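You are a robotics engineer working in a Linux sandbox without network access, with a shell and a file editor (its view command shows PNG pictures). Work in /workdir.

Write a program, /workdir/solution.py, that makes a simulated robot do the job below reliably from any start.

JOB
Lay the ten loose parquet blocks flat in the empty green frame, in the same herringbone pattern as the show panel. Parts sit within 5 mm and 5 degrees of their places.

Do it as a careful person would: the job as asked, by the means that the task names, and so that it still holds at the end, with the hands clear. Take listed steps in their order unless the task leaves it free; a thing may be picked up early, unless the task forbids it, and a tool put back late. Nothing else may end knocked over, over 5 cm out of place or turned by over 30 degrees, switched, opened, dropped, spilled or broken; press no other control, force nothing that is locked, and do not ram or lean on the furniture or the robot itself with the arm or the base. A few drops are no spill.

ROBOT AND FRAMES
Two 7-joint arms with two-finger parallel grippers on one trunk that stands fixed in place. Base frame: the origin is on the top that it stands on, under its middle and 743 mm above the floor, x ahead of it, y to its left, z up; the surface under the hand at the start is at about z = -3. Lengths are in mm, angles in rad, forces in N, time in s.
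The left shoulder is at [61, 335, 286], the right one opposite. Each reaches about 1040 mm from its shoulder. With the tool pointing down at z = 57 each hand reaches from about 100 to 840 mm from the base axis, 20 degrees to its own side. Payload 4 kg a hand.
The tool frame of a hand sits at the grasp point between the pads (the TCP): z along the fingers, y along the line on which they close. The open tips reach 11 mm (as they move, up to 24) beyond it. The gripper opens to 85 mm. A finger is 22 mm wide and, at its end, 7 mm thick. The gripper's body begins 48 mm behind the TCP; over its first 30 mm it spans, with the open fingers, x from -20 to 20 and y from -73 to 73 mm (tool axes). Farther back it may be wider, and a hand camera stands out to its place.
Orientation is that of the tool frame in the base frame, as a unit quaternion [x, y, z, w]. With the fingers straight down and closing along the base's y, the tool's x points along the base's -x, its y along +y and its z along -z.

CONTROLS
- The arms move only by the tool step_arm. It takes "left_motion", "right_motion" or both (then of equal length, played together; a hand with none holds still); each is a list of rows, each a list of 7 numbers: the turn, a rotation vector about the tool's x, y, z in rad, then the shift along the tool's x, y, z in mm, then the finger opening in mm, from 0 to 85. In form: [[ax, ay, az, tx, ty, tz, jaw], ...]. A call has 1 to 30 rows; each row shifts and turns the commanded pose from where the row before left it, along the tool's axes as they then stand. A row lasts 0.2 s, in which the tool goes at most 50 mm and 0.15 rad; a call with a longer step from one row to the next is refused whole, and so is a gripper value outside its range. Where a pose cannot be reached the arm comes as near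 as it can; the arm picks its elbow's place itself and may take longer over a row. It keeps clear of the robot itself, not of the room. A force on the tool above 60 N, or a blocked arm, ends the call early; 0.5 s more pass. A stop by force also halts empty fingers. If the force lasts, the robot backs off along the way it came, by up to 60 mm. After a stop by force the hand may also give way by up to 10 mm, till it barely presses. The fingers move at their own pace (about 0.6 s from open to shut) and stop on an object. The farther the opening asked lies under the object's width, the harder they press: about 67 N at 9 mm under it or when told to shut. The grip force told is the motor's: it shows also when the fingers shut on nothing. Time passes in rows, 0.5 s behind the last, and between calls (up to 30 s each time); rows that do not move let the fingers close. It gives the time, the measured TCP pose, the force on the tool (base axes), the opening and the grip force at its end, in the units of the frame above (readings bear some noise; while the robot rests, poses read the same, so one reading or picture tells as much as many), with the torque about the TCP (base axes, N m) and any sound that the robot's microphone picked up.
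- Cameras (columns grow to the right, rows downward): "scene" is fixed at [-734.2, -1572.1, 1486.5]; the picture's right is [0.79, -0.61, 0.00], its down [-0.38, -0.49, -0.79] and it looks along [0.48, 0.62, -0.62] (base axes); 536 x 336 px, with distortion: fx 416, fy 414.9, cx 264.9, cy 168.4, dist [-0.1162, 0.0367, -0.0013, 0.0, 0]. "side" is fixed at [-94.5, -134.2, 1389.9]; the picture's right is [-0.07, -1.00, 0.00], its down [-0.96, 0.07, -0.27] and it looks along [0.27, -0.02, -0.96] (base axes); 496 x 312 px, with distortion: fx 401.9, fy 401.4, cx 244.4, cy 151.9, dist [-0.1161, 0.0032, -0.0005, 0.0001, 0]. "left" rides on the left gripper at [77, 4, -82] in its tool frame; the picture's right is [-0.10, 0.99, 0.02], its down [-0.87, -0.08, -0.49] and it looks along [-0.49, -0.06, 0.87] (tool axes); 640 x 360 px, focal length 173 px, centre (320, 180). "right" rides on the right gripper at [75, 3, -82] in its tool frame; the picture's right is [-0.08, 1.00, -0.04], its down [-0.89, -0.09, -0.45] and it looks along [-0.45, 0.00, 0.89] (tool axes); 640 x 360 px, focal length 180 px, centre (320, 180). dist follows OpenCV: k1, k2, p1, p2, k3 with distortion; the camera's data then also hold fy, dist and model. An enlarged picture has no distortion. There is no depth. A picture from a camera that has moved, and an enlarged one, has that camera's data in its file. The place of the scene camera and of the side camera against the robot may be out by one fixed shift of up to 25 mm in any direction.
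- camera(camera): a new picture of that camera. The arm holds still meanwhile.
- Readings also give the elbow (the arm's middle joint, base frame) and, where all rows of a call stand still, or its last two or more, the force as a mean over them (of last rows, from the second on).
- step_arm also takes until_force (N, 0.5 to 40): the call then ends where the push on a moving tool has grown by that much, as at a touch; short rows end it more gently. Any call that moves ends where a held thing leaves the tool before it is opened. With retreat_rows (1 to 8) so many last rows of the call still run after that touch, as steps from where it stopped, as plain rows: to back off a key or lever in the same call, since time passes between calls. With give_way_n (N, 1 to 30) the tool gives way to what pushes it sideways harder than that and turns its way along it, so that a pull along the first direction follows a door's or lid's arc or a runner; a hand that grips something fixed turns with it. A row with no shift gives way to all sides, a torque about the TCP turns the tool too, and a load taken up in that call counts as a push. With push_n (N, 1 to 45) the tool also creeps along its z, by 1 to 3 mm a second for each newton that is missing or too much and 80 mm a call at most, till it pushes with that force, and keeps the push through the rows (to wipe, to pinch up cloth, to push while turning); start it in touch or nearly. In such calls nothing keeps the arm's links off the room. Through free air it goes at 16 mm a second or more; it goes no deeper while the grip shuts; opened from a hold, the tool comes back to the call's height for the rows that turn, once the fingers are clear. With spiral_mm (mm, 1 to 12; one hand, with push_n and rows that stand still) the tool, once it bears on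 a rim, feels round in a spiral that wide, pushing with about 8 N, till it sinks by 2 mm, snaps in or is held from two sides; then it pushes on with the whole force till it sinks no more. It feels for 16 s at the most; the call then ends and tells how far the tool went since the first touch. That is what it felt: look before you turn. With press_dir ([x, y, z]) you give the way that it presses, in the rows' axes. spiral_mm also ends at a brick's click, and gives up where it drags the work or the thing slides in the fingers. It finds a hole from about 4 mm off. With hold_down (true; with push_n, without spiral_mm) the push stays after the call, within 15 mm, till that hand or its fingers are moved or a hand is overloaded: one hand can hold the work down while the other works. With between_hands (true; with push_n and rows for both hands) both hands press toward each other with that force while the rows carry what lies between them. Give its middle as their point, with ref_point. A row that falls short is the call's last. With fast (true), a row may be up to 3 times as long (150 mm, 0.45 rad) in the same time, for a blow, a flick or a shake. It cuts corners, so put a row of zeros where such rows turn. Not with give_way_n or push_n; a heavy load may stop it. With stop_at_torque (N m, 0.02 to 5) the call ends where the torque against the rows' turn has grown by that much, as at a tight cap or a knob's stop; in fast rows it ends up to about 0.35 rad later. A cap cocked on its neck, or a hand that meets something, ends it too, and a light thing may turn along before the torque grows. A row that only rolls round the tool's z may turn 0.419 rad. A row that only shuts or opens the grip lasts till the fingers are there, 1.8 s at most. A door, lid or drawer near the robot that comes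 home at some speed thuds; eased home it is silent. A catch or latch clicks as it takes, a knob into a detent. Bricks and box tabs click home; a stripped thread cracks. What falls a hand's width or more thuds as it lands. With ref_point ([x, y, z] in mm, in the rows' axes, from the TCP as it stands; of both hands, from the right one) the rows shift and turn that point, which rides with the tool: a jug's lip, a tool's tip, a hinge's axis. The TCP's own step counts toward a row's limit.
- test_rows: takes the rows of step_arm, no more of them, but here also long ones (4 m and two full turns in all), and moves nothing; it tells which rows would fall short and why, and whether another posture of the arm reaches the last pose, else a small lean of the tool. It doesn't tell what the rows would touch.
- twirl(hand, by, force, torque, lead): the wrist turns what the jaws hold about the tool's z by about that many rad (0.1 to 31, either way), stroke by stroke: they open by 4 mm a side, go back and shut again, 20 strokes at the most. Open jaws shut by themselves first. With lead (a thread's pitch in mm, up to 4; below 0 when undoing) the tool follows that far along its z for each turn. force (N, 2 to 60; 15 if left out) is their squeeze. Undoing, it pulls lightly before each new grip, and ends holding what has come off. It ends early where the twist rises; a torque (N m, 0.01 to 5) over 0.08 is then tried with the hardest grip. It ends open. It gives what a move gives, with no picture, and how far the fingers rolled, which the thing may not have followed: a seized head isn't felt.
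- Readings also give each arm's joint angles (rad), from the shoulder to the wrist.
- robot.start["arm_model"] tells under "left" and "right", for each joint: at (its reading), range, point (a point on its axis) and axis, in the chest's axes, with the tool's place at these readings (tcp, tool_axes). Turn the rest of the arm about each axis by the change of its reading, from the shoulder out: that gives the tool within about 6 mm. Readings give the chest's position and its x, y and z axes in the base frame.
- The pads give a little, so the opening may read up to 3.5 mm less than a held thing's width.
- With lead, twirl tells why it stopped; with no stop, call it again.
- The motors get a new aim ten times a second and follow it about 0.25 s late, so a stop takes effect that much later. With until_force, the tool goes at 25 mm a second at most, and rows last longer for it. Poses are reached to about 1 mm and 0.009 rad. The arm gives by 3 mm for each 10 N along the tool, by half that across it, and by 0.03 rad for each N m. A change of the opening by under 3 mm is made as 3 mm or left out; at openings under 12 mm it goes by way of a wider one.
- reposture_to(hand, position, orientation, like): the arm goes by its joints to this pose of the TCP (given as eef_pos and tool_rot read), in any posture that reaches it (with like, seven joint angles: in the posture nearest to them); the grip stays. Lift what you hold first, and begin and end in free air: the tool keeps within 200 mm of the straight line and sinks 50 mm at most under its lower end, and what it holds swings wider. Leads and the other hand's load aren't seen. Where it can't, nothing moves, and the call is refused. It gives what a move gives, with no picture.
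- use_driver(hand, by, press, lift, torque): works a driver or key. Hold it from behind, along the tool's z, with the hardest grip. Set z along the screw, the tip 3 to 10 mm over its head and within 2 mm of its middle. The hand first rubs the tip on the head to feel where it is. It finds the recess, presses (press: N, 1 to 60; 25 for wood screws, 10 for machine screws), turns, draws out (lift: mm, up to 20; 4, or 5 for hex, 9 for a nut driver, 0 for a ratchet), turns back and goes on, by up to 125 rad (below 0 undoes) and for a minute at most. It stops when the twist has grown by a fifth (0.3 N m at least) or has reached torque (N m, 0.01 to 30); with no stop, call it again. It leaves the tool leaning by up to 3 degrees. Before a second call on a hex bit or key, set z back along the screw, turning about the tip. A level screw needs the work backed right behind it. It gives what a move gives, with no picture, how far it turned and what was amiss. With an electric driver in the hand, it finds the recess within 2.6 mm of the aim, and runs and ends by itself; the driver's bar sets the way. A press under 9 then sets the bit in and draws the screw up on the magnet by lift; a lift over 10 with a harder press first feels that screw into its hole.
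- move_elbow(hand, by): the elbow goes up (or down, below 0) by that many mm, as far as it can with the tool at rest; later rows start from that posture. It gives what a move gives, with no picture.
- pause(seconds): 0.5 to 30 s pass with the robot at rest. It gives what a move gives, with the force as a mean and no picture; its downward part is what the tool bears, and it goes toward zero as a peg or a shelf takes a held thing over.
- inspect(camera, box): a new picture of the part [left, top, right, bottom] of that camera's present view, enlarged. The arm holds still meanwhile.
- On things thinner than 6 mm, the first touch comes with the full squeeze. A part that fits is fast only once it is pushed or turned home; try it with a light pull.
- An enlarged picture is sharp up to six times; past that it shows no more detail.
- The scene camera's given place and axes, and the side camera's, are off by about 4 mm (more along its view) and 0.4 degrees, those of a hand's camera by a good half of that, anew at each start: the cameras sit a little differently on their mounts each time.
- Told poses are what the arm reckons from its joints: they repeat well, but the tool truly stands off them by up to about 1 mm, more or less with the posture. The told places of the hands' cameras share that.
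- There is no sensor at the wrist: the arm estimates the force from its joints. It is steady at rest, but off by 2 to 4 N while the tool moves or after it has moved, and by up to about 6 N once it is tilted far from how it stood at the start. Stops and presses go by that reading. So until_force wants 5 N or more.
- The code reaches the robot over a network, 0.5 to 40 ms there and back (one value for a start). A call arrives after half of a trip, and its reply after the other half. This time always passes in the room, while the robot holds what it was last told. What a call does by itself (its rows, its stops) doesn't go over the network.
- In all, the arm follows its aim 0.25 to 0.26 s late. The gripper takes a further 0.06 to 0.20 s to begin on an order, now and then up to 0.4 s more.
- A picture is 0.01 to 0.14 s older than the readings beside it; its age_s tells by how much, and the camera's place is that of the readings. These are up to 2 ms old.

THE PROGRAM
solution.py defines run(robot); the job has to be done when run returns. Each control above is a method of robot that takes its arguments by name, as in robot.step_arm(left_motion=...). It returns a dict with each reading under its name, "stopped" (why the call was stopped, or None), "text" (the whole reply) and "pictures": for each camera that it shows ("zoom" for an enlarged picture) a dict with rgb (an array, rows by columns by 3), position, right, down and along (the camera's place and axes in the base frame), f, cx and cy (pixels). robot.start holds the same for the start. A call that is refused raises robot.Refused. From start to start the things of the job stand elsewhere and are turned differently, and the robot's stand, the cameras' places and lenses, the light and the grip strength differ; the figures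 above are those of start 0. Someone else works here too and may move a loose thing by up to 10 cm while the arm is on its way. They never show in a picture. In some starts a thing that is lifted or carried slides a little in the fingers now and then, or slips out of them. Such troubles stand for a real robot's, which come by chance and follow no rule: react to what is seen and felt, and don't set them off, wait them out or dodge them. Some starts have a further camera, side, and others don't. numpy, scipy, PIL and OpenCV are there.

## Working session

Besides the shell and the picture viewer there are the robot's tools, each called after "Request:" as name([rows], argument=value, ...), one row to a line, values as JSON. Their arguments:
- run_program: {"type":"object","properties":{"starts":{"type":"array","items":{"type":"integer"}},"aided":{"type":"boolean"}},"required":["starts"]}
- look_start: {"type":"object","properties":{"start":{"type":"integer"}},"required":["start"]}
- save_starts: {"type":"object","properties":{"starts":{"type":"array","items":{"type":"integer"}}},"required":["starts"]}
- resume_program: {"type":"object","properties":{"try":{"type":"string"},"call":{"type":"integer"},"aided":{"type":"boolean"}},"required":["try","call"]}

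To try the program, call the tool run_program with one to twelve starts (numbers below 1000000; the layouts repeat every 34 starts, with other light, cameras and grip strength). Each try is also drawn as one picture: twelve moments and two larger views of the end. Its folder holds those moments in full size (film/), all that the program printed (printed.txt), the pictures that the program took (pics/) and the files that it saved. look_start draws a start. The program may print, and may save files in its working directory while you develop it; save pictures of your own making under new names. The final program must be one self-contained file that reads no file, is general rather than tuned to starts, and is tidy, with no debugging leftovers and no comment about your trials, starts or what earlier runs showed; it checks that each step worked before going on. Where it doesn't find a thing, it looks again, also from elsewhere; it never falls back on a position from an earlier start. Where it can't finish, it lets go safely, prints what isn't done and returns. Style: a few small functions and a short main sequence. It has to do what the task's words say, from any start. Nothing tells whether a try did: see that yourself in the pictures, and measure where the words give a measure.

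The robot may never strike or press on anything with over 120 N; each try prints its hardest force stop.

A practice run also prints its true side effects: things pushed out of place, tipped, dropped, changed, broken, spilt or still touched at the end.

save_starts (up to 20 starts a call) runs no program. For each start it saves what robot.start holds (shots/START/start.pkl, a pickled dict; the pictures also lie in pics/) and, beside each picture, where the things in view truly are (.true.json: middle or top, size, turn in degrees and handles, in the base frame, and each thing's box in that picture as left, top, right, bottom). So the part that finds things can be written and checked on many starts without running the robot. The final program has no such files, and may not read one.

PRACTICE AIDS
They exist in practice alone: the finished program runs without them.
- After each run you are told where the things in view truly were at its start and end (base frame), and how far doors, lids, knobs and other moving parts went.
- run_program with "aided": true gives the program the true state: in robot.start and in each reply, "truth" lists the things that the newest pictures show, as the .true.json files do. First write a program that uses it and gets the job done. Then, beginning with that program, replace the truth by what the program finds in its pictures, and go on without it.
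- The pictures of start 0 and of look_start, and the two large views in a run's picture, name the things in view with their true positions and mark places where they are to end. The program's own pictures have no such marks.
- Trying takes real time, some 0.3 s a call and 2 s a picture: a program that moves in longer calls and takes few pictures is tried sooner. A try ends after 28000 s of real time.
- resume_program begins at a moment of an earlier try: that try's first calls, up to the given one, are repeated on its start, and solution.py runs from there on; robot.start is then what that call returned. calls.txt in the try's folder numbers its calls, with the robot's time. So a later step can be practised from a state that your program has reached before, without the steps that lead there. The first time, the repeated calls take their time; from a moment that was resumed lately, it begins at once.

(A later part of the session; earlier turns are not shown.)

```bash
cd /workdir && cat src/b_view.py
```

```text
# ---------------------------------------------------------------- pictures

ANY_WAY, LYING_FLAT = (5, 5, 5, 0.1, 0.1, 0.1), (5, 5, 1, 1e-4, 1e-4, 0.1)
RIM = Box(level(z=RIM_HEIGHT / 2), np.r_[RIM_OUTER, RIM_HEIGHT / 2])


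def tip_reach(opening):
    """How far the fingertips stand beyond the TCP."""
    return np.interp(opening, (0, 25, 47, 60, 72, 85), (24, 23.5, 21.3, 18.8, 15.6, 11))


def finger_points(opening, side):
    """Corners of one finger with its linkage, in the tool frame."""
    gap, tip = opening / 2, tip_reach(opening)
    parts = (lattice((-12, 12), (gap - 0.5, gap + 9), (tip + 1, tip - 38)),
             lattice((-15, 15), (gap, gap + 20), [tip - 40]),
             lattice((-20, 20), (5, 73), [-52]))
    return [np.vstack(pair) * [1, side, 1] for pair in zip(parts, parts[1:])]


def camera_pose(picture):
    axes = np.transpose([picture[key] for key in ("right", "down", "along")])
    return pose(picture["position"], Rotation.from_matrix(axes).as_rotvec())


class View:
    """A picture of a hand camera."""

    def __init__(self, picture, arm):
        self.arm, self.tool, self.told = arm, arm.pose, camera_pose(picture)
        self.focal, self.middle = picture["f"], np.array([picture["cx"], picture["cy"]]) - 0.5
        self.rgb = cv2.GaussianBlur(np.asarray(picture["rgb"], np.float32), (0, 0), 0.7)
        self.clear = np.ones(self.rgb.shape[:2], np.uint8)
        palm = lattice((-20, 20), (-73, 73), (-48, -75))
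        for part in finger_points(arm.opening, 1) + finger_points(arm.opening, -1) + [palm]:
            self.cover(moved(self.tool, part))

    @property
    def pose(self):
        return self.told @ self.arm.mount_error

    def project(self, points):
        local = moved(inv(self.pose), points)
        return self.middle + self.focal * local[..., :2] / np.maximum(local[..., 2:], 1.0)

    def hull(self, points):
        """The pixels within the hull of these points."""
        points, mask = points[moved(inv(self.pose), points)[:, 2] > 10], np.zeros_like(self.clear)
        if len(points):
            cv2.fillConvexPoly(mask, cv2.convexHull(self.project(points).round().astype(np.int32)), 1)
        return mask > 0

    def cover(self, points):
        self.clear[self.hull(points)] = 0

    def sample(self, image, points):
        """The image's values where the points appear; zero where they are not in view."""
        column, row = np.moveaxis(self.project(points).round().astype(int), -1, 0)
        height, width = self.clear.shape
        inside = (column >= 0) & (column < width) & (row >= 0) & (row < height)
        return (image * self.clear)[row * inside, column * inside] * inside

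    def table_colour(self):
        """The table is the bluest large surface within reach."""
        spots = lattice(range(-50, 800, 8), range(-650, 650, 8), [0])
        colours = np.stack([self.sample(self.rgb[..., k], spots) for k in range(3)], -1)
        colours = colours[colours.min(1) > 30]
        red, green, blue = np.log(colours).T
        blueness = np.where(2 * green - red - blue < 0.24, blue - red, -1)
        return np.median(colours[blueness >= np.percentile(blueness, 85) - 0.08], 0)

    def sort_pixels(self):
        """Tell the materials apart by how their colours differ from the table's."""
        red, green, blue = np.moveaxis(np.log(self.rgb / self.table_colour() + 0.04), -1, 0)
        self.warmth, light = red - blue, (red + green + blue) / 3
        self.green = (green - red > 0.1) & (2 * green - red - blue > 0.15)
        self.table = (np.abs(self.warmth) < 0.14) & (light > -0.8) & ~self.green
        self.wood = self.warmth > np.interp(light, (-0.45, -0.15), (0.31, 0.44))
        self.oak = self.wood & (light + 0.6 * self.warmth > 0.18)


def top_edges(view, box, placed):
    """Points on the edges of a box's top, and for each its normal in the picture, pixels a mm, tint and blur.

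    Brightness is the tint where the box's darker side shows. A mere sliver of that side blurs the edge.
    """
    points, outward = outline(box.half, box.half[2], 24)
    stack = [points, points + np.cross(outward, (0, 0, 1)), points + outward, points - (0, 0, 1)]
    pixels, ahead, *beside = view.project(moved(placed, np.stack(stack)))
    normals = (ahead - pixels)[:, ::-1] * (1, -1) / (norm(ahead - pixels, axis=1, keepdims=True) + 1e-9)
    out, down = ((beside - pixels) * normals).sum(2)
    side = down[:, None] * 2 * box.half[2]
    sliver, tints = (side > 0) & (side < 4), np.where(side < 4, box.tint, BRIGHT)
    in_view = view.sample(1, moved(placed, points)) > 0
    points -= outward * box.bevel * np.where(side < 4, 0.4, 1) + sliver * (0, 0, box.half[2])
    return [values[in_view] for values in (points, normals, np.hypot(out, down / 2), tints, 1 + sliver * side / 2)]


def nearest_edges(view, pixels, normals, reach, tints):
    """How far along each normal the picture has its clearest edge, and a weight for it.

    Edges count far more where the tint is stronger on their inner side; without tints, where the colour first changes.
    """
    offsets = np.arange(-reach.max(initial=2) - 3, reach.max(initial=2) + 3.1, 0.5)
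    sideways = np.multiply.outer((-1.5, 0, 1.5), normals[:, ::-1] * (1, -1))[:, :, None]
    spots = np.moveaxis(pixels[:, None] + offsets[:, None] * normals[:, None] + sideways, -1, 0)[::-1]
    profiles = np.stack([ndimage.map_coordinates(view.rgb[..., k], spots, order=1).mean(0) for k in range(3)], -1)
    usable = ndimage.minimum_filter1d(ndimage.map_coordinates(view.clear, spots, order=0).min(0), 13)[:, 6:-6]
    colours, offsets = np.log(profiles + 6), offsets[6:-6]
    if tints is None:
        changed = np.maximum.accumulate(np.abs(colours - colours[:, :1]).max(-1), 1).clip(0, 0.45)
        sign = changed[:, 9:-3] - changed[:, 3:-9]
    else:
        sign = ((colours[:, :-12] - colours[:, 12:]) * tints[:, None]).sum(-1)
    contrast = norm(profiles[:, 7:-5] - profiles[:, 5:-7], axis=-1) * usable
    merit = np.sqrt(contrast) * np.clip(sign / 0.25, 0.2, 1)
    away = np.abs(offsets / reach[:, None])
    peak = (merit * (1 - 0.4 * away ** 2) * (away < 1.1)).argmax(1)
    near = np.abs(np.arange(len(offsets)) - peak[:, None]) <= 3
    crest = np.maximum(contrast - 0.7 * (contrast * near).max(1, keepdims=True), 0) * near + 1e-9
    return crest @ offsets / crest.sum(1), np.minimum(merit[np.arange(len(peak)), peak] / 3, 1)


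def fit_edges(views, box, place, spread, reaches, by_tint=True):
    """Fit the numbers x, which are about 0 +- spread, so that a box at place(x, view) lies on the pictures' edges.

    Edges are sought within each reach in turn. Returns x and the share of the box's outline that agrees with it.
    """
    spread = np.array(spread, float)
    x = np.zeros(len(spread))
    for reach in reaches:
        matches, weights, spans = [], [], []
        for view in views:
            points, normals, zoom, tints, blur = top_edges(view, box, place(x, view))
            pixels, span = view.project(moved(place(x, view), points)), np.clip(reach * zoom, 2, 30)
            offsets, weight = nearest_edges(view, pixels, normals, span, tints if by_tint else None)
            matches.append((view, points, normals / blur, pixels + offsets[:, None] * normals))
            weights, spans = np.r_[weights, weight], np.r_[spans, span]

        def misses(x):
            return np.concatenate([((view.project(moved(place(x, view), points)) - found) * normals).sum(1)
                                   for view, points, normals, found in matches])

        for _ in range(3):
            trust = weights / np.sqrt(1 + (4 * misses(x) / spans) ** 2)
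            x = least_squares(lambda x: np.r_[misses(x) * trust, x / spread], x, x_scale=spread, max_nfev=3).x
    return x, ((np.abs(misses(x)) < spans / 2) & (weights > 0.2)).sum() / max((weights > 0).sum(), 20)


def best_trial(score, centre, spread, count):
    """Maximise a score of several numbers by random trials that close in on the best ones."""
    spread = np.array(spread, float)
    trials = centre + RANDOM.uniform(-1, 1, (count, len(spread))) * spread
    step = spread * 2 * count ** (-1 / len(spread))
    for _ in range(14):
        scores = np.concatenate([score(part) for part in np.array_split(trials, len(trials) // 4000 + 1)])
        best = trials[np.argsort(-scores)[:20]]
        trials = np.repeat(best, 30, 0)
        trials += RANDOM.normal(size=trials.shape) * step * RANDOM.uniform(0.1, 1, (len(trials), 1))
        trials = np.vstack([best, np.clip(trials, centre - spread, centre + spread)])
        step *= 0.75
    return best[0], scores.max()


def ring_score(views, poses, scales):
    """How much greener the rim of a frame at these poses is than what lies beside it."""
    middle = (RIM_OUTER + RIM_INNER) / 2
    points = np.vstack([outline(middle + offset, RIM_HEIGHT - 3, 4)[0] for offset in (-4, 4, -20, 20)])
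    weights = np.repeat([1, 1, -0.5, -0.5], 16) / 32
    placed = moved(poses, points * scales[:, None, None])
    return sum(view.sample(view.green, placed) @ weights for view in views)


def rim_pose(frame, scale):
    """What places and sizes RIM for a frame with this pose and scale."""
    return frame @ np.diag([scale] * 3 + [1]) @ RIM.pose


def find_frame(views):
    """The likeliest pose (on the table, x along the long side) and scale of the frame."""
    found, _ = best_trial(lambda x: ring_score(views, level(*x.T[:4]), x[:, 4]),
                          (400, 0, -5, 0, 1), (300, 480, 10, np.pi / 2 + 0.1, 0.12), 60000)
    return level(*found[:4]), found[4]


def calibrate(views, arms, frame, scale):
    """Fit the frame and the cameras' seats on their mounts together. Returns the frame's pose and scale."""
    def place(x, view):
        error = nudge(x[5:].reshape(2, 6)[arms.index(view.arm)])
        return view.pose @ inv(view.pose @ error) @ rim_pose(frame @ level(*x[:4]), scale + x[4])

    spread = [5, 5, 5, 0.03, 0.03] + [2.5, 2.5, 3.5, 0.004, 0.004, 0.004] * 2
    x, agreement = fit_edges(views, RIM, place, spread, (12, 6, 3, 1))
    if agreement < 0.5:
        raise Setback("the green frame was not found")
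    for arm, error in zip(arms, x[5:].reshape(2, 6)):
        arm.mount_error = arm.mount_error @ nudge(error)
    return frame @ level(*x[:4]), scale + x[4]


def fit_box(views, box, spread, reaches=(10, 5, 2, 1)):
    """The pose near the box's own that fits the views best, and the share of its outline that agrees."""
    x, agreement = fit_edges(views, box, lambda x, _: box.pose @ nudge(x), spread, reaches, not isinstance(box, Block))
    return box.pose @ nudge(x), agreement


def grain_runs_across(view, block):
    """Whether the streaks on the block's top run along its y."""
    steps = np.linspace(-0.8, 0.8, 80)
    spots = moved(block.pose, lattice(steps, steps, [1]) * block.half)
    face = np.ma.masked_equal(view.sample(view.rgb.sum(2), spots).reshape(80, 80), 0)
    along, across = (np.ma.std((part[3:] - part[:-3]).mean(1)) for part in (face.T, face))
    return across > along


def panel_face(foot, scale):
    """Pose of the surface of the panel's blocks."""
    return foot @ pose(np.multiply.outer(scale, PANEL_FACE), (PANEL_TILT, 0, 0))


def find_panel(views, frame):
    """Pose of the show panel's foot, and its scale. It stands near the frame and faces it."""
    inside = lattice((-120, -40, 40, 120), (-70, 0, 70), [0])

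    def foot(x):
        return frame @ level(yaw=x[..., 0]) @ level(y=x[..., 1], yaw=x[..., 2])

    def back(x):
        return panel_face(foot(x), x[..., 3]) @ level(z=-(FLOOR_HEIGHT + THICKNESS) * x[..., 3])

    def score(x):
        wood = sum(view.sample(view.wood, moved(panel_face(foot(x), x[:, 3]), inside)).mean(1) for view in views)
        return ring_score(views, back(x), x[:, 3]) + 0.2 * wood

    found, best = best_trial(score, (np.pi / 2, 350, 0, 1), (np.pi, 160, 0.7, 0.1), 60000)
    if best < 1.5:
        raise Setback("the show panel was not found")
    found += fit_edges(views, RIM, lambda x, _: rim_pose(back(found + x), found[3] + x[3]),
                       (0.02, 6, 0.03, 0.02), (10, 5, 2))[0]
    return foot(found), found[3]


def panel_boxes(foot, scale):
    face = panel_face(foot, scale)
    parts = ((foot, (0, 0, 5), (*PANEL_FOOT, 5)), (foot, (0, 45, 65), (PANEL_FOOT[0], 60, 65)),
             (face, (0, 0, -17), (*RIM_OUTER, 17)), (face, (0, 24, -41), (PANEL_FOOT[0], 149, 7)))
    return [Box(base @ pose(np.multiply(at, scale)), np.multiply(half, scale)) for base, at, half in parts]


def oak_shares(views, surface, scale):
    """For each cell of a pattern with this surface: the share of light oak in the wood seen there."""
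    cells = lattice(np.arange(COLUMNS) - (COLUMNS - 1) / 2, np.arange(ROWS) - (ROWS - 1) / 2, [0])
    spots = (cells[:, None] + lattice(*[(-0.25, 0, 0.25)] * 2, [0])) * PITCH * scale
    oak = sum(view.sample(view.oak, moved(surface, spots)).sum(1) for view in views)
    wood = sum(view.sample(view.wood, moved(surface, spots)).sum(1) for view in views)
    return np.where(wood >= 5, oak / np.maximum(wood, 1), np.nan).reshape(COLUMNS, ROWS)


def read_pattern(views, face, scale):
    """A pattern's pieces as (column, row, cells, oak): light ones lie along the rows, dark ones across."""
    shares = oak_shares(views, face, scale)
    pieces = []
    for oak, joined in ((True, [[0, 1, 0]] * 3), (False, [[0] * 3, [1] * 3, [0] * 3])):
        labels, count = ndimage.label((shares > 0.5) == oak, joined)
        for cells in (np.argwhere(labels == k + 1) for k in range(count)):
            pieces.append((*cells.mean(0) - ((COLUMNS - 1) / 2, (ROWS - 1) / 2), len(cells), oak))
    if np.isnan(shares).any() or len(pieces) != 10 or max(piece[2] for piece in pieces) > 3:
        raise Setback("the pattern could not be read")
    return pieces


# ---------------------------------------------------------------- what lies on the table

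class Plan:
    """A map of the table from above, made from several views."""

    def __init__(self, views, centre, reach, step, foot, top):
        self.corner, self.step = np.subtract(centre, reach), step
        cells = np.moveaxis(np.indices([int(2 * reach / step)] * 2), 0, -1)
        self.points = np.dstack([self.corner + cells * step, np.full(cells.shape[:2], foot)])
        raised = self.points + (0, 0, top - foot)
        table, solid, oak, seen = np.zeros((4, *cells.shape[:2]))
        for view in views:
            weight = (view.pose[2, 3] / norm(self.points - view.pose[:3, 3], axis=-1) ** 2) ** 2
            material = view.table + 2 * view.green + 3 * view.wood + view.oak
            low, high = view.sample(material, self.points), view.sample(material, raised)
            table += low == 1
            stands = (high >= 3) & (low != 1)
            solid += weight * stands
            oak += weight * (stands & (high == 4))
            seen += weight * ((high > 0) | (low == 1))
        self.table = table > 0
        self.solid, self.oak = solid > 0.55 * seen, oak > 0.5 * solid

    def inside(self, points, margin=0.0):
        """The cells within a margin of the hull of these points."""
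        cells = ((points[:, :2] - self.corner) / self.step).round().astype(np.int32)
        mask = cv2.fillConvexPoly(np.zeros(self.table.shape, np.uint8), cv2.convexHull(cells[:, ::-1].copy()), 1)
        return self.depth(mask == 0) <= margin

    def depth(self, mask):
        """How far each cell lies within the mask."""
        return cv2.distanceTransform(mask.astype(np.uint8), cv2.DIST_L2, 5) * self.step

    def signed_depth(self, mask):
        return self.depth(mask) - self.depth(~mask)

    def thick(self, mask, radius):
        """The parts of the mask that a disc of this radius fits into."""
        return self.depth(self.depth(mask) <= radius) <= radius

    def lookup(self, image, points):
        cells = np.clip(((points[..., :2] - self.corner) / self.step).round().astype(int), 0, len(image) - 1)
        return image[cells[..., 0], cells[..., 1]]

    def blocks(self, allowed, scale):
        """The blocks that account for the patches of wood within the allowed cells."""
        labels = ndimage.label(self.thick(self.solid, 8))[0]
        depth, found = self.depth(labels > 0), []
        for patch in (labels == k for k in np.unique(labels[allowed])[1:]):
            while 11 < depth[patch].max(initial=0) < 56 * scale and allowed[patch].mean() > 0.8:
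                block = best_rectangle(self.points[patch], self.step, scale)
                if block is None:
                    break
                covered = patch & self.inside(block.points(), 2)
                block.oak = self.oak[covered].mean() > 0.5
                found.append(block)
                patch &= ~covered
        return found


def find_walls(views, top):
    """A slab for each side of the table top (given by points on it) beyond which there are only wooden boards."""
    middle, size, angle = cv2.minAreaRect(top[:, :2].astype(np.float32))
    walls = []
    for side in range(4):
        edge = level(*middle, top[0, 2], np.radians(angle + 90 * side)) @ level(size[side % 2] / 2)
        above = moved(edge, lattice([0], np.linspace(-0.5, 0.5, 50) * size[1 - side % 2], (30, 60, 90)))
        warmth = np.concatenate([view.sample(view.warmth, above) for view in views])
        print("DEV wall", np.percentile(warmth[warmth != 0], 25).round(2))
        if warmth.any() and np.percentile(warmth[warmth != 0], 25) > 0.57:
            walls.append(Box(edge @ level(500), np.array([500, 2000, 2000])))
    return walls


def best_rectangle(points, step, scale):
    """The block that covers most of these map cells and fewest others, unless it is mostly empty."""
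    middle = points.mean(0)
    reach = norm(points - middle, axis=1).max() + 10
    bins = np.arange(-reach, reach, step)
    best, best_gain = None, -0.2
    for yaw in np.radians(np.arange(0, 180, 2)):
        turned = level(*middle, yaw)
        counts = np.histogram2d(*moved(inv(turned), points).T[:2], [bins, bins])[0]
        for cells in (1, 2, 3):
            half = block_half(cells, scale)
            size = (2 * half[:2] / step).round().astype(int)
            fill = ndimage.gaussian_filter(ndimage.uniform_filter(counts, size, mode="constant"), 0.6)
            gain = (fill.max() - 0.55) * cells
            if gain > best_gain:
                x, y = bins[list(np.unravel_index(fill.argmax(), fill.shape))] + size % 2 * step / 2
                best, best_gain = Block(turned @ level(x, y, half[2]), half, cells, False), gain
    return best


def resting_poses(relief, half, x, y, yaw):
    """How a block comes to rest when it is let down at each of these spots. relief tells the heights below."""
    sole = lattice(np.linspace(-1, 1, int(half[0] / 8) + 2), np.linspace(-1, 1, 4), [0]) * (half - 3.5)
    slopes = lattice(*[(0, -5, 5, -10, 10, -16, 16, -24, 24)] * 2) / half[:2]
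    slopes = slopes[norm(slopes, axis=1) < 0.8]
    heights = (relief(moved(level(x, y, 0, yaw), sole))[:, None] - slopes @ sole[:, :2].T).max(2)
    along, across = np.arctan(slopes[heights.argmin(1)]).T
    return level(x, y, heights.min(1), yaw) @ pose(rotvec=np.c_[across, -along, 0 * x]) @ level(z=half[2])


def find_stray(views, block, relief, others):
    """The block as it lies, up to a hand's width from the guess and resting on anything, and how well it agrees."""
    top = lattice(np.linspace(-0.85, 0.85, 2 * block.cells + 1), (-0.6, 0.6), [1]) * block.half
    rim, outward = outline(block.half, block.half[2], 4)
    clues = []
    for view in views:
        wood = view.oak if block.oak else view.wood & ~view.oak
        fresh = wood & ~np.any([view.hull(other.points()) for other in others if other.oak == block.oak], 0)
        clues.append((view, wood - 0.5 + fresh / 2, np.log(view.rgb.sum(2) + 20)))

    def score(poses):
        total, face, sides = 0, moved(poses, top), [moved(poses, rim + step * outward) for step in (-4, 4)]
        for view, merit, light in clues:
            inner, outer = (view.sample(light, points) for points in sides)
            edges = np.minimum(np.abs(inner - outer) / 0.25, 1) * (inner * outer > 0)
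            total += view.sample(merit, face).mean(1) + (edges - view.sample(merit == 1, sides[1]) / 2).mean(1)
        return total

    found = best_trial(lambda x: score(resting_poses(relief, block.half, *x.T)),
                       (*block.centre[:2], 0), (110, 110, np.pi / 2 + 0.1), 24000)[0]
    rest = resting_poses(relief, block.half, *found[:, None])[0]
    found = best_trial(lambda x: score(rest @ nudge(x)), np.zeros(6), (6, 6, 6, 0.2, 0.15, 0.1), 1000)[0]
    seen, agreement = fit_box(views, replace(block, pose=rest @ nudge(found)), ANY_WAY, (8, 6, 3, 4))
    return replace(block, pose=seen), agreement
```

```bash
cd /workdir && cat src/d_site.py src/e_plan.py
```

```text
# ---------------------------------------------------------------- what is known of the room

UNSEEN_HEIGHT, CLUTTER_HEIGHT = 310.0, 140.0
POST = [Rod((0, 0, 0), (0, 0, 45), 50), Box(level(-26, 0, 96), np.array([96, 26, 14])),
        Rod((-2, 0, 105), (-258, 0, 905), 22)]


class Site:
    """The arms, the table and the things on it."""

    def __init__(self, robot):
        self.arms = [Arm(robot, name) for name in ("left", "right")]
        self.frame, self.scale = level(), 1.0
        self.panel, self.walls, self.pattern, self.slots, self.laid, self.loose = [], [], [], [], [], []
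        self.plan = self.bare = self.free = self.from_tall = self.from_edge = self.unexplained = None
        self.failures, self.doubts, self.shoves = [], [], 0
        self.surveyed = self.height_felt = False

    @property
    def table(self):
        return self.frame[2, 3]

    @property
    def width(self):
        return (PITCH - JOINT) * self.scale

    @property
    def open_slots(self):
        return self.slots[len(self.laid):]

    def missing(self):
        """The kinds of the blocks that are still needed, but not known to lie anywhere."""
        return Counter(slot.kind for slot in self.open_slots) - Counter(block.kind for block in self.loose)

    def on_table(self, block):
        return block.bounds()[1][2] < self.table + THICKNESS * self.scale + 6

    def misfit(self, block):
        """How far a block stands out of the slot that is to be filled next."""
        slot = self.open_slots[0].carried_by(self.frame)
        return slot.distance(block.points()).max() if block.kind == slot.kind else np.inf

    def homeward(self, block):
        """The level shift that takes a block into that slot and up against its neighbours."""
        return (self.frame @ level(-2, -2) @ self.open_slots[0].pose - block.pose)[:3, 3] * (1, 1, 0)

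    def flat_on_table(self, placed):
        return level(*placed[:2, 3], self.table + THICKNESS * self.scale / 2, yaw_of(placed))

    def frame_part(self, x, y, half, height):
        return Box(self.frame @ pose(np.multiply((x, y, height / 2), self.scale)),
                   np.multiply((*half, height / 2), self.scale))

    def frame_box(self):
        return self.frame_part(0, 0, RIM_OUTER, RIM_HEIGHT)

    def blocks(self):
        return self.loose + [slot.carried_by(self.frame) for slot in self.laid]

    def low_things(self):
        (x, y), wall = (RIM_OUTER + RIM_INNER) / 2, (RIM_OUTER - RIM_INNER)[0] / 2
        parts = [self.frame_part(0, 0, RIM_OUTER, FLOOR_HEIGHT)]
        for side in (-1, 1):
            parts += [self.frame_part(side * x, 0, (wall, RIM_OUTER[1]), RIM_HEIGHT),
                      self.frame_part(0, side * y, (RIM_OUTER[0], wall), RIM_HEIGHT)]
        return parts + self.blocks()

    def could_lie(self, block, overlap):
        """Whether such a block is missing, and overlaps no known thing by more than this."""
        rooms = [thing.distance(block.points(5)).min() for thing in self.low_things() + POST]
        return block.kind in self.missing() and min(*rooms, block.bounds()[0][2] - self.table) > -overlap

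    def robot_parts(self, arm):
        """The parts of the robot that stand still while this arm moves."""
        return POST + [part for each in self.arms for part in each.base() + (each.rods() if each is not arm else [])]

    def tall_things(self, arm):
        return self.panel + self.walls + self.robot_parts(arm)

    def clearances(self, arm, joints, opening, held):
        """For each posture, the room to low things, to tall things, and to what may stand where no table is seen."""
        centres, radii = arm.balls(joints, opening, held)
        height = centres[..., 2] - self.table
        tall = np.min([thing.distance(centres) for thing in self.tall_things(arm)], 0)
        if self.plan is None:
            low = unknown = height - UNSEEN_HEIGHT
        else:
            low = np.min([height] + [thing.distance(centres) for thing in self.low_things()], 0)
            unknown = np.minimum(self.plan.lookup(self.from_edge, centres),
                                 np.maximum(self.plan.lookup(self.from_tall, centres), height - CLUTTER_HEIGHT))
        return (np.stack([low, tall, unknown], 1) - radii).min(2)

    def study(self, arm):
        """A view from where the hand stands, sorted by material and without the robot."""
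        view = arm.look()
        for part in self.robot_parts(arm) + arm.rods()[:2]:
            view.cover(part.points(8))
        view.sort_pixels()
        return view

    def read_panel(self, views):
        foot, size = find_panel(views, self.frame)
        if (inv(self.frame) @ foot)[1, 3] < 0:
            self.frame = self.frame @ level(yaw=np.pi)
        self.panel, self.pattern = panel_boxes(foot, size), read_pattern(views, panel_face(foot, size), size)
        self.slots = packed(laying_order(self.pattern), self.scale)

    def track_frame(self, views):
        """Measure the frame anew. Returns its pose with the height at which these views see it."""
        box = self.frame_box()
        seen, agreement = fit_box(views, box, (4, 4, 1.5, 0.001, 0.001, 0.02))
        if agreement < 0.45:
            raise Setback("the frame is not where it was")
        change = inv(box.pose) @ seen
        self.frame = self.frame @ level(*change[:2, 3], 0, yaw_of(change))
        return seen @ level(z=-box.half[2])

    def find_frame_again(self, views):
        found = best_trial(lambda x: ring_score(views, self.frame @ level(*x.T), np.full(len(x), self.scale)),
                           np.zeros(4), (130, 130, 0, 0.8), 20000)[0]
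        self.frame = self.frame @ level(*found)
        self.track_frame(views)

    def map_table(self, views, earlier):
        """Find the blocks that lie flat on the table, its free parts, its edges and what remains unexplained.

        Blocks that were seen earlier are kept unless the bare table shows in their place.
        """
        plan = self.plan = Plan(views, (350, 0), 1000, 3, self.table, self.table + THICKNESS * self.scale)
        standing = self.panel + POST[:2] + [part for arm in self.arms for part in arm.base()]
        known = np.any([plan.inside(thing.points(), 10) for thing in standing + [self.frame_box()]], 0)
        self.bare = plan.table if self.bare is None else self.bare | plan.table
        top = plan.inside(plan.points[plan.thick(self.bare, 30) | known])
        self.from_edge, self.walls = plan.signed_depth(top), self.walls or find_walls(views, plan.points[top])
        fits = [(block, *fit_box(views, block, (4, 4, 0.1, 1e-4, 1e-4, 0.1), (9, 5)))
                for block in plan.blocks(top, self.scale)]
        for block, seen, agreement in sorted(fits, key=lambda fit: -fit[2]):
            block.pose = self.flat_on_table(seen)
            if agreement > 0.75 and self.could_lie(block, 4.5):
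                self.loose.append(block)
        for block in earlier:
            hidden = plan.table[plan.inside(block.points())].mean() < 0.15
            if hidden and self.on_table(block) and self.could_lie(block, 4.5):
                self.loose.append(block)
        known |= np.any([plan.inside(block.points(), 10) for block in self.loose], 0)
        self.free = plan.depth(~plan.thick(~plan.table & ~known, 12))
        self.from_tall = plan.signed_depth(~plan.thick(~self.bare & ~known, 30))
        wood = plan.solid & ~plan.thick(plan.solid, 40)
        self.unexplained = ndimage.gaussian_filter((self.free == 0) * (self.from_edge > 25) * (1.0 + 3 * wood), 5)

    def find_strays(self, views, spot):
        """Check the blocks about this spot in close views, and seek the missing ones there."""
        self.loose = [block for block in self.loose if norm(block.centre[:2] - spot) > 110
                      or fit_box(views, block, LYING_FLAT, (5, 2))[1] > 0.75]
        while self.missing():
            relief = np.max([np.where(self.plan.inside(thing.points()), thing.bounds()[1][2], self.table)
                             for thing in self.low_things() + self.panel[:1]], 0)
            guesses = [Block(level(*spot), block_half(cells, self.scale)[axes], cells, oak)
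                       for cells, oak in self.missing() for axes in ([0, 1, 2], [0, 2, 1])]
            fits = [find_stray(views, guess, partial(self.plan.lookup, relief), self.blocks()) for guess in guesses]
            block, agreement = max(((block, agreement * self.could_lie(block, 7)) for block, agreement in fits),
                                   key=lambda fit: fit[1])
            print("DEV stray", spot, len(views), [round(fit[1], 2) for fit in fits], round(agreement, 2), block.kind, block.on_edge, block.centre, block.pose[2, :2])
            if agreement < 0.63:
                break
            self.loose.append(replace(block, pose=self.flat_on_table(block.pose)) if self.on_table(block) else block)


def laying_order(pieces):
    """The pieces in such an order that each one can be pushed toward the first corner against those before it."""
    def rests_on(piece, other):
        reach = sum(np.array((cells, 1) if oak else (1, cells)) for _, _, cells, oak in (piece, other)) / 2
        return other is not piece and (np.abs(np.subtract(piece[:2], other[:2]) - 0.25) < reach).all()

    order, left = [], list(pieces)
    while left:
        order.append(min(left, key=lambda piece: (sum(rests_on(piece, other) for other in left), sum(piece[:2]))))
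        left.remove(order[-1])
    return order


def packed(pieces, scale):
    """The pieces' slots in the frame, each pushed up against the rim or the ones before it."""
    slots = []
    for column, row, cells, oak in pieces:
        centre = np.multiply((column * PITCH, row * PITCH, FLOOR_HEIGHT + THICKNESS / 2), scale)
        slot = Block(level(*centre, 0 if oak else np.pi / 2), block_half(cells, scale), cells, oak)
        (low, high), stop = slot.bounds(), -RIM_INNER * scale
        for other_low, other_high in (other.bounds() for other in slots):
            overlap = np.minimum(high, other_high) - np.maximum(low, other_low)
            stop = np.where(overlap[1::-1] > PITCH / 2, np.maximum(stop, other_high[:2]), stop)
        slots.append(slot.carried_by(level(*stop - low[:2])))
    return slots


# ---------------------------------------------------------------- planning

HOVER, FINGER_PLAY, GRIP_HEIGHT, NARROW = 58.0, 15.0, 13.5, 24.0
WANTED_ROOM, NEEDED_ROOM = np.array([12.0, 25.0, 15.0]), np.array([1.5, 10.0, -200.0])
ROOM_COSTS, RELAY_COST = np.array([0.3, 0.2, 0.04]), 8.0
PARKED = (0.2, -0.05, 0.0, 0.9, 0.0, 1.9)
HALF_TURNS = level(yaw=(0, np.pi))


def waypoints(arm, start, goal):
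    """Postures that a route may pass: the direct way at several heights, and upright ones all about."""
    direct = np.linspace(start, goal, 5)
    lifted = (level(z=(0, 40, 120, 220, 330))[:, None] @ arm.forward(direct)[0]).reshape(-1, 4, 4)
    above, exist = arm.postures(lifted, np.tile(direct[:, 2], 5))
    headings, radii = RANDOM.uniform(-2.4, 2.4, 120), RANDOM.uniform(250, 700, 120)
    spots = level(*arm.shoulder[:2], RANDOM.choice((110, 110, 250, 400), 120), headings) @ level(radii) @ DOWN
    about = arm.postures(spots, 0.0)[0]
    about[:, 6] = np.clip(RANDOM.choice(direct[:, 6], 120) + RANDOM.normal(0, 0.5, 120), *arm.limits[:, 6])
    return np.vstack([above[exist], about[((about >= arm.limits[0]) & (about <= arm.limits[1])).all(1)]])


def route(site, arm, goal, wanted):
    """Postures that lead to the goal with this much room to everything, or None."""
    ends = np.array([arm.joints, goal])
    room_at_ends = site.clearances(arm, ends, arm.opening, arm.held)

    def clear(joints):
        away = np.abs(joints[:, None] - ends).max(2, keepdims=True)
        asked = np.minimum(wanted, (room_at_ends + away * (50, 30, 0)).min(1)) - (1, 1, 10)
        return (site.clearances(arm, joints, arm.opening, arm.held) >= asked).all(1)

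    nodes = waypoints(arm, *ends)
    nodes = np.vstack([ends, nodes[clear(nodes)]])
    spans = np.abs(nodes[:, None] - nodes).max(2)
    costs = spans + 0.4 + bool(arm.held) * arm.forward(nodes)[0][:, 2, 3] / 100
    checked = set()
    for _ in range(150):
        path, onward = [0], dijkstra(costs, indices=1, return_predecessors=True)[1]
        while path[-1] not in (1, -9999):
            path.append(onward[path[-1]])
        if path[-1] != 1:
            break
        for a, b in set(zip(path, path[1:])) - checked:
            if not all(clear(np.linspace(nodes[a], nodes[b], int(spans[a, b] / step) + 3)).all()
                       for step in (0.2, 0.025)):
                costs[a, b] = costs[b, a] = np.inf
                break
            checked.add((a, b))
        else:
            return nodes[path]
    return None


def travel(site, arm, goal):
    """Take the arm to this posture, with the other one parked."""
    for other in site.arms:
        if other is not arm and other.pose[2, 3] < 550:
            follow_route(site, other, np.r_[PARKED, np.clip(other.joints[6], -2.1, 2.1)])
    follow_route(site, arm, goal)


def follow_route(site, arm, goal):
    for wanted in (WANTED_ROOM, (WANTED_ROOM + NEEDED_ROOM) / 2):
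        path = route(site, arm, goal, wanted)
        if path is not None:
            for start, end in zip(path, path[1:]):
                for joints in np.linspace(start, end, int(np.abs(end - start)[:6].max() / 1.1) + 2)[1:]:
                    arm.take_posture(joints)
            return
    raise Setback(f"no clear way was found for the {arm.name} arm")


def rate(site, arm, tools, opening, held=None, hover=HOVER):
    """How awkward it is to come down to each tool pose (infinite if it can't be done), and the posture above it."""
    best, hovers = np.full(len(tools), np.inf), np.zeros((len(tools), 7))
    for swing in (0.0, -0.5, 0.5):
        (low, low_exists), (high, high_exists) = (arm.postures(level(z=z) @ tools, swing) for z in (0, hover))
        open_ = np.flatnonzero(low_exists & high_exists & (np.abs(high - low).max(1) < 0.7) & (best > 3))
        if not len(open_):
            continue
        way = np.linspace(low[open_], high[open_], 3)
        room = np.min([site.clearances(arm, joints, opening, held) for joints in way], 0)
        slack = np.minimum(way - arm.limits[0], arm.limits[1] - way).min(0)
        cost = np.maximum(WANTED_ROOM - room, 0) @ ROOM_COSTS + 5 * np.maximum(0.2 - slack, 0).sum(1) + abs(swing)
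        better = (room >= NEEDED_ROOM).all(1) & (cost < best[open_])
        best[open_[better]], hovers[open_[better]] = cost[better], high[open_[better]]
    for failed_arm, failed in site.failures:
        there = norm((tools - failed)[:, :3, 3], axis=1) < 45
        alike = (failed_arm is arm) & (norm(rotvec_of(inv(failed) @ tools), axis=1) < 0.15)
        best += there * (1.5 + 6 * alike)
    return best, hovers


def viewpoints(site, spot):
    """An arm and its postures for looking at a spot of the table from all sides."""
    yaw, x, y = lattice(np.arange(12) * np.pi / 6, *[(0, -0.35, 0.35)] * 2).T
    tools = level(*spot, site.table) @ pose(rotvec=np.c_[x, y, 0 * x]) @ level(z=105, yaw=yaw) @ DOWN
    options = []
    for arm in site.arms:
        costs, hovers = rate(site, arm, tools, arm.opening)
        costs = (costs + 3 * np.hypot(x, y)).reshape(4, -1)
        postures = hovers.reshape(4, -1, 7)[range(4), costs.argmin(1)][costs.min(1) < 7]
        options.append((np.minimum(costs.min(1), 12).sum(), arm, postures[np.argsort(postures[:, 6])]))
    return min(options, key=lambda option: option[0])[1:]


def grips_on(site, block):
    """Tool poses in a block's own frame from which the fingers take it by its upper part, and their costs."""
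    turns = np.arange(0, 6, np.pi / 2 if block.cells == 1 else np.pi)
    shifts = np.unique(np.array([-12, 0, 12]) * (block.cells - 1))
    turn, lean, tilt, shift = lattice(turns, np.linspace(-0.72, 0.72, 9), np.linspace(-0.2, 0.2, 5), shifts).T
    turned = level(yaw=turn) @ pose(rotvec=np.outer(tilt, (1, 0, 0))) @ pose(rotvec=np.outer(lean, (0, 1, 0))) @ DOWN
    tips = moved(turned, fingertips(site.width)).reshape(-1, 2, 2, 3).mean(2)
    weights = np.exp(-tips[..., 2:] / 5)
    x, y, _ = ((tips * weights).sum(1) / weights.sum(1)).T
    height = GRIP_HEIGHT * site.scale - np.abs(tilt) * site.width - block.half[2]
    grips = level(shift - x, -y, height - tip_height(turned, site.width)) @ turned
    return grips, 3 * np.abs(lean) + 4 * lean ** 2 + 25 * np.abs(tilt) + np.abs(shift) / 15


def laying_costs(site, arm, slot, grips):
    """For each grip and either way round: how awkward it is to lay a block in the slot, and the posture above it."""
    heights = tip_height(grips, site.width) + slot.half[2]
    tools = site.frame @ slot.pose @ HALF_TURNS @ (level(z=2 * slot.half[2] - heights + 6) @ grips)[:, None]
    costs, hovers = rate(site, arm, tools.reshape(-1, 4, 4), site.width, hover=HOVER - THICKNESS)
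    unfit = (heights < 10.5 * site.scale) | (np.abs(grips[:, 2, 1]) > 0.05)
    return np.where(unfit[:, None], np.inf, costs.reshape(-1, 2)), hovers.reshape(-1, 2, 7)


def choose_pick(site, blocks, slot):
    """The easiest arm, block, grip and posture above it for filling this slot, or None."""
    grips, grip_costs = grips_on(site, slot)
    best, choice = np.inf, None
    for arm in site.arms:
        onward = np.minimum(laying_costs(site, arm, slot, grips)[0].min(1), RELAY_COST)
        for block in blocks:
            costs, hovers = rate(site, arm, block.pose @ grips, site.width + FINGER_PLAY)
            costs += grip_costs + onward + 0.1 * np.abs(hovers - arm.joints).max(1)
            if costs.min() < best and not block.on_edge:
                best, choice = costs.min(), (arm, block, grips[costs.argmin()], hovers[costs.argmin()])
    return choice


def freeing_shifts(site, block, slot):
    """Level shifts that tip a block off its edge, or take it home or to where it can be gripped, the best first."""
    degrees = (90, 270) if block.on_edge else range(0, 360, 30 if site.on_table(block) else 90)
    turn, length = lattice(np.radians(degrees), (28, 55)).T
    shifts = (level(yaw=turn) @ level(length))[:, :3, 3] @ block.pose[:3, :3].T
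    shifts[:, 2] = np.maximum(shifts[:, 2], 0)
    things = [thing for thing in site.low_things() + site.tall_things(None) if thing is not block]
    ways = block.points(7) + np.multiply.outer((0, 0.3, 0.6, 1), shifts)[:, :, None]
    room = np.min([thing.distance(ways) for thing in things] + [site.plan.lookup(site.from_edge, ways)], 0)
    overlap = np.maximum(-room - 2, 0).sum(2)
    grips, grip_costs = grips_on(site, slot)
    tools = (pose(shifts)[:, None] @ block.pose @ grips[np.argsort(grip_costs)[:20]]).reshape(-1, 4, 4)
    costs = np.min([rate(site, arm, tools, site.width + FINGER_PLAY)[0].reshape(-1, 20) for arm in site.arms], (0, 2))
    shifts = shifts[np.argsort(np.minimum(costs, 20) + overlap.max(0) + RANDOM.uniform(0, length / 28))]
    nearly_home = site.misfit(block) < 25 and not block.on_edge and site.shoves % 3 == 0
    return [site.homeward(block)] * int(nearly_home) + list(shifts * (1, 1, 0))


def choose_stroke(site, block, shifts):
    """The arm, the tool pose level with the block's top, the shift and the posture above it for shoving a block."""
    turn, lean = lattice(np.arange(12) * np.pi / 6, (0, -0.3, 0.3, -0.6, 0.6)).T
    hands = level(yaw=turn) @ pose(rotvec=np.outer(lean, (0, 1, 0))) @ level(z=tip_reach(NARROW)) @ DOWN
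    for shift in shifts:
        run_up = block.on_edge * 38 * shift / norm(shift)
        tools = pose((block.pose @ level(z=block.half[2]))[:3, 3] - run_up) @ hands
        options = []
        for arm in site.arms:
            (costs, hovers), (end_costs, _) = (rate(site, arm, pose(way + (0, 0, 16)) @ tools, NARROW)
                                               for way in (0 * shift, shift + run_up))
            costs += end_costs + 4 * np.abs(lean)
            options.append((costs.min(), arm, tools[costs.argmin()], shift + run_up, hovers[costs.argmin()]))
        cost, *choice = min(options, key=lambda option: option[0])
        if np.isfinite(cost):
            return choice
    raise Setback("a block is out of reach")


def free_spots(site, block):
    """Poses on the table where this block can lie with room all round."""
    x, y, yaw = lattice(range(100, 700, 30), range(-600, 601, 30), np.arange(12) * np.pi / 6).T
    spots = level(x, y, site.table + block.half[2], yaw)
    points = moved(spots, lattice(np.linspace(-1, 1, 7), (-1, 0, 1), [-1]) * block.half)
    things = site.low_things() + site.panel + POST
    room = np.min([site.plan.lookup(site.free, points)] + [thing.distance(points) for thing in things], (0, 2))
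    return RANDOM.permutation(spots[room > 25])[:500]


def choose_spot(site, arm, slot):
    """A free spot for the held block from where it is easy to take to the slot, and the posture above it."""
    spots = free_spots(site, slot)
    costs, hovers = rate(site, arm, level(z=12) @ spots @ inv(arm.held.pose), site.width + FINGER_PLAY, arm.held)
    spots, hovers, costs = (values[np.isfinite(costs)] for values in (spots, hovers, costs))
    if not len(spots):
        raise Setback("there is no free spot within reach")
    grips, grip_costs = grips_on(site, slot)
    onward = np.full(len(spots), 30.0)
    for taker in site.arms:
        laying = laying_costs(site, taker, slot, grips)[0].min(1) + grip_costs
        for k in np.argsort(laying)[:2]:
            onward = np.minimum(onward, laying[k] + rate(site, taker, spots @ grips[k], site.width + FINGER_PLAY)[0])
    best = np.argmin(costs + onward + 0.3 * np.abs(hovers - arm.joints).max(1))
    return spots[best], hovers[best]
```

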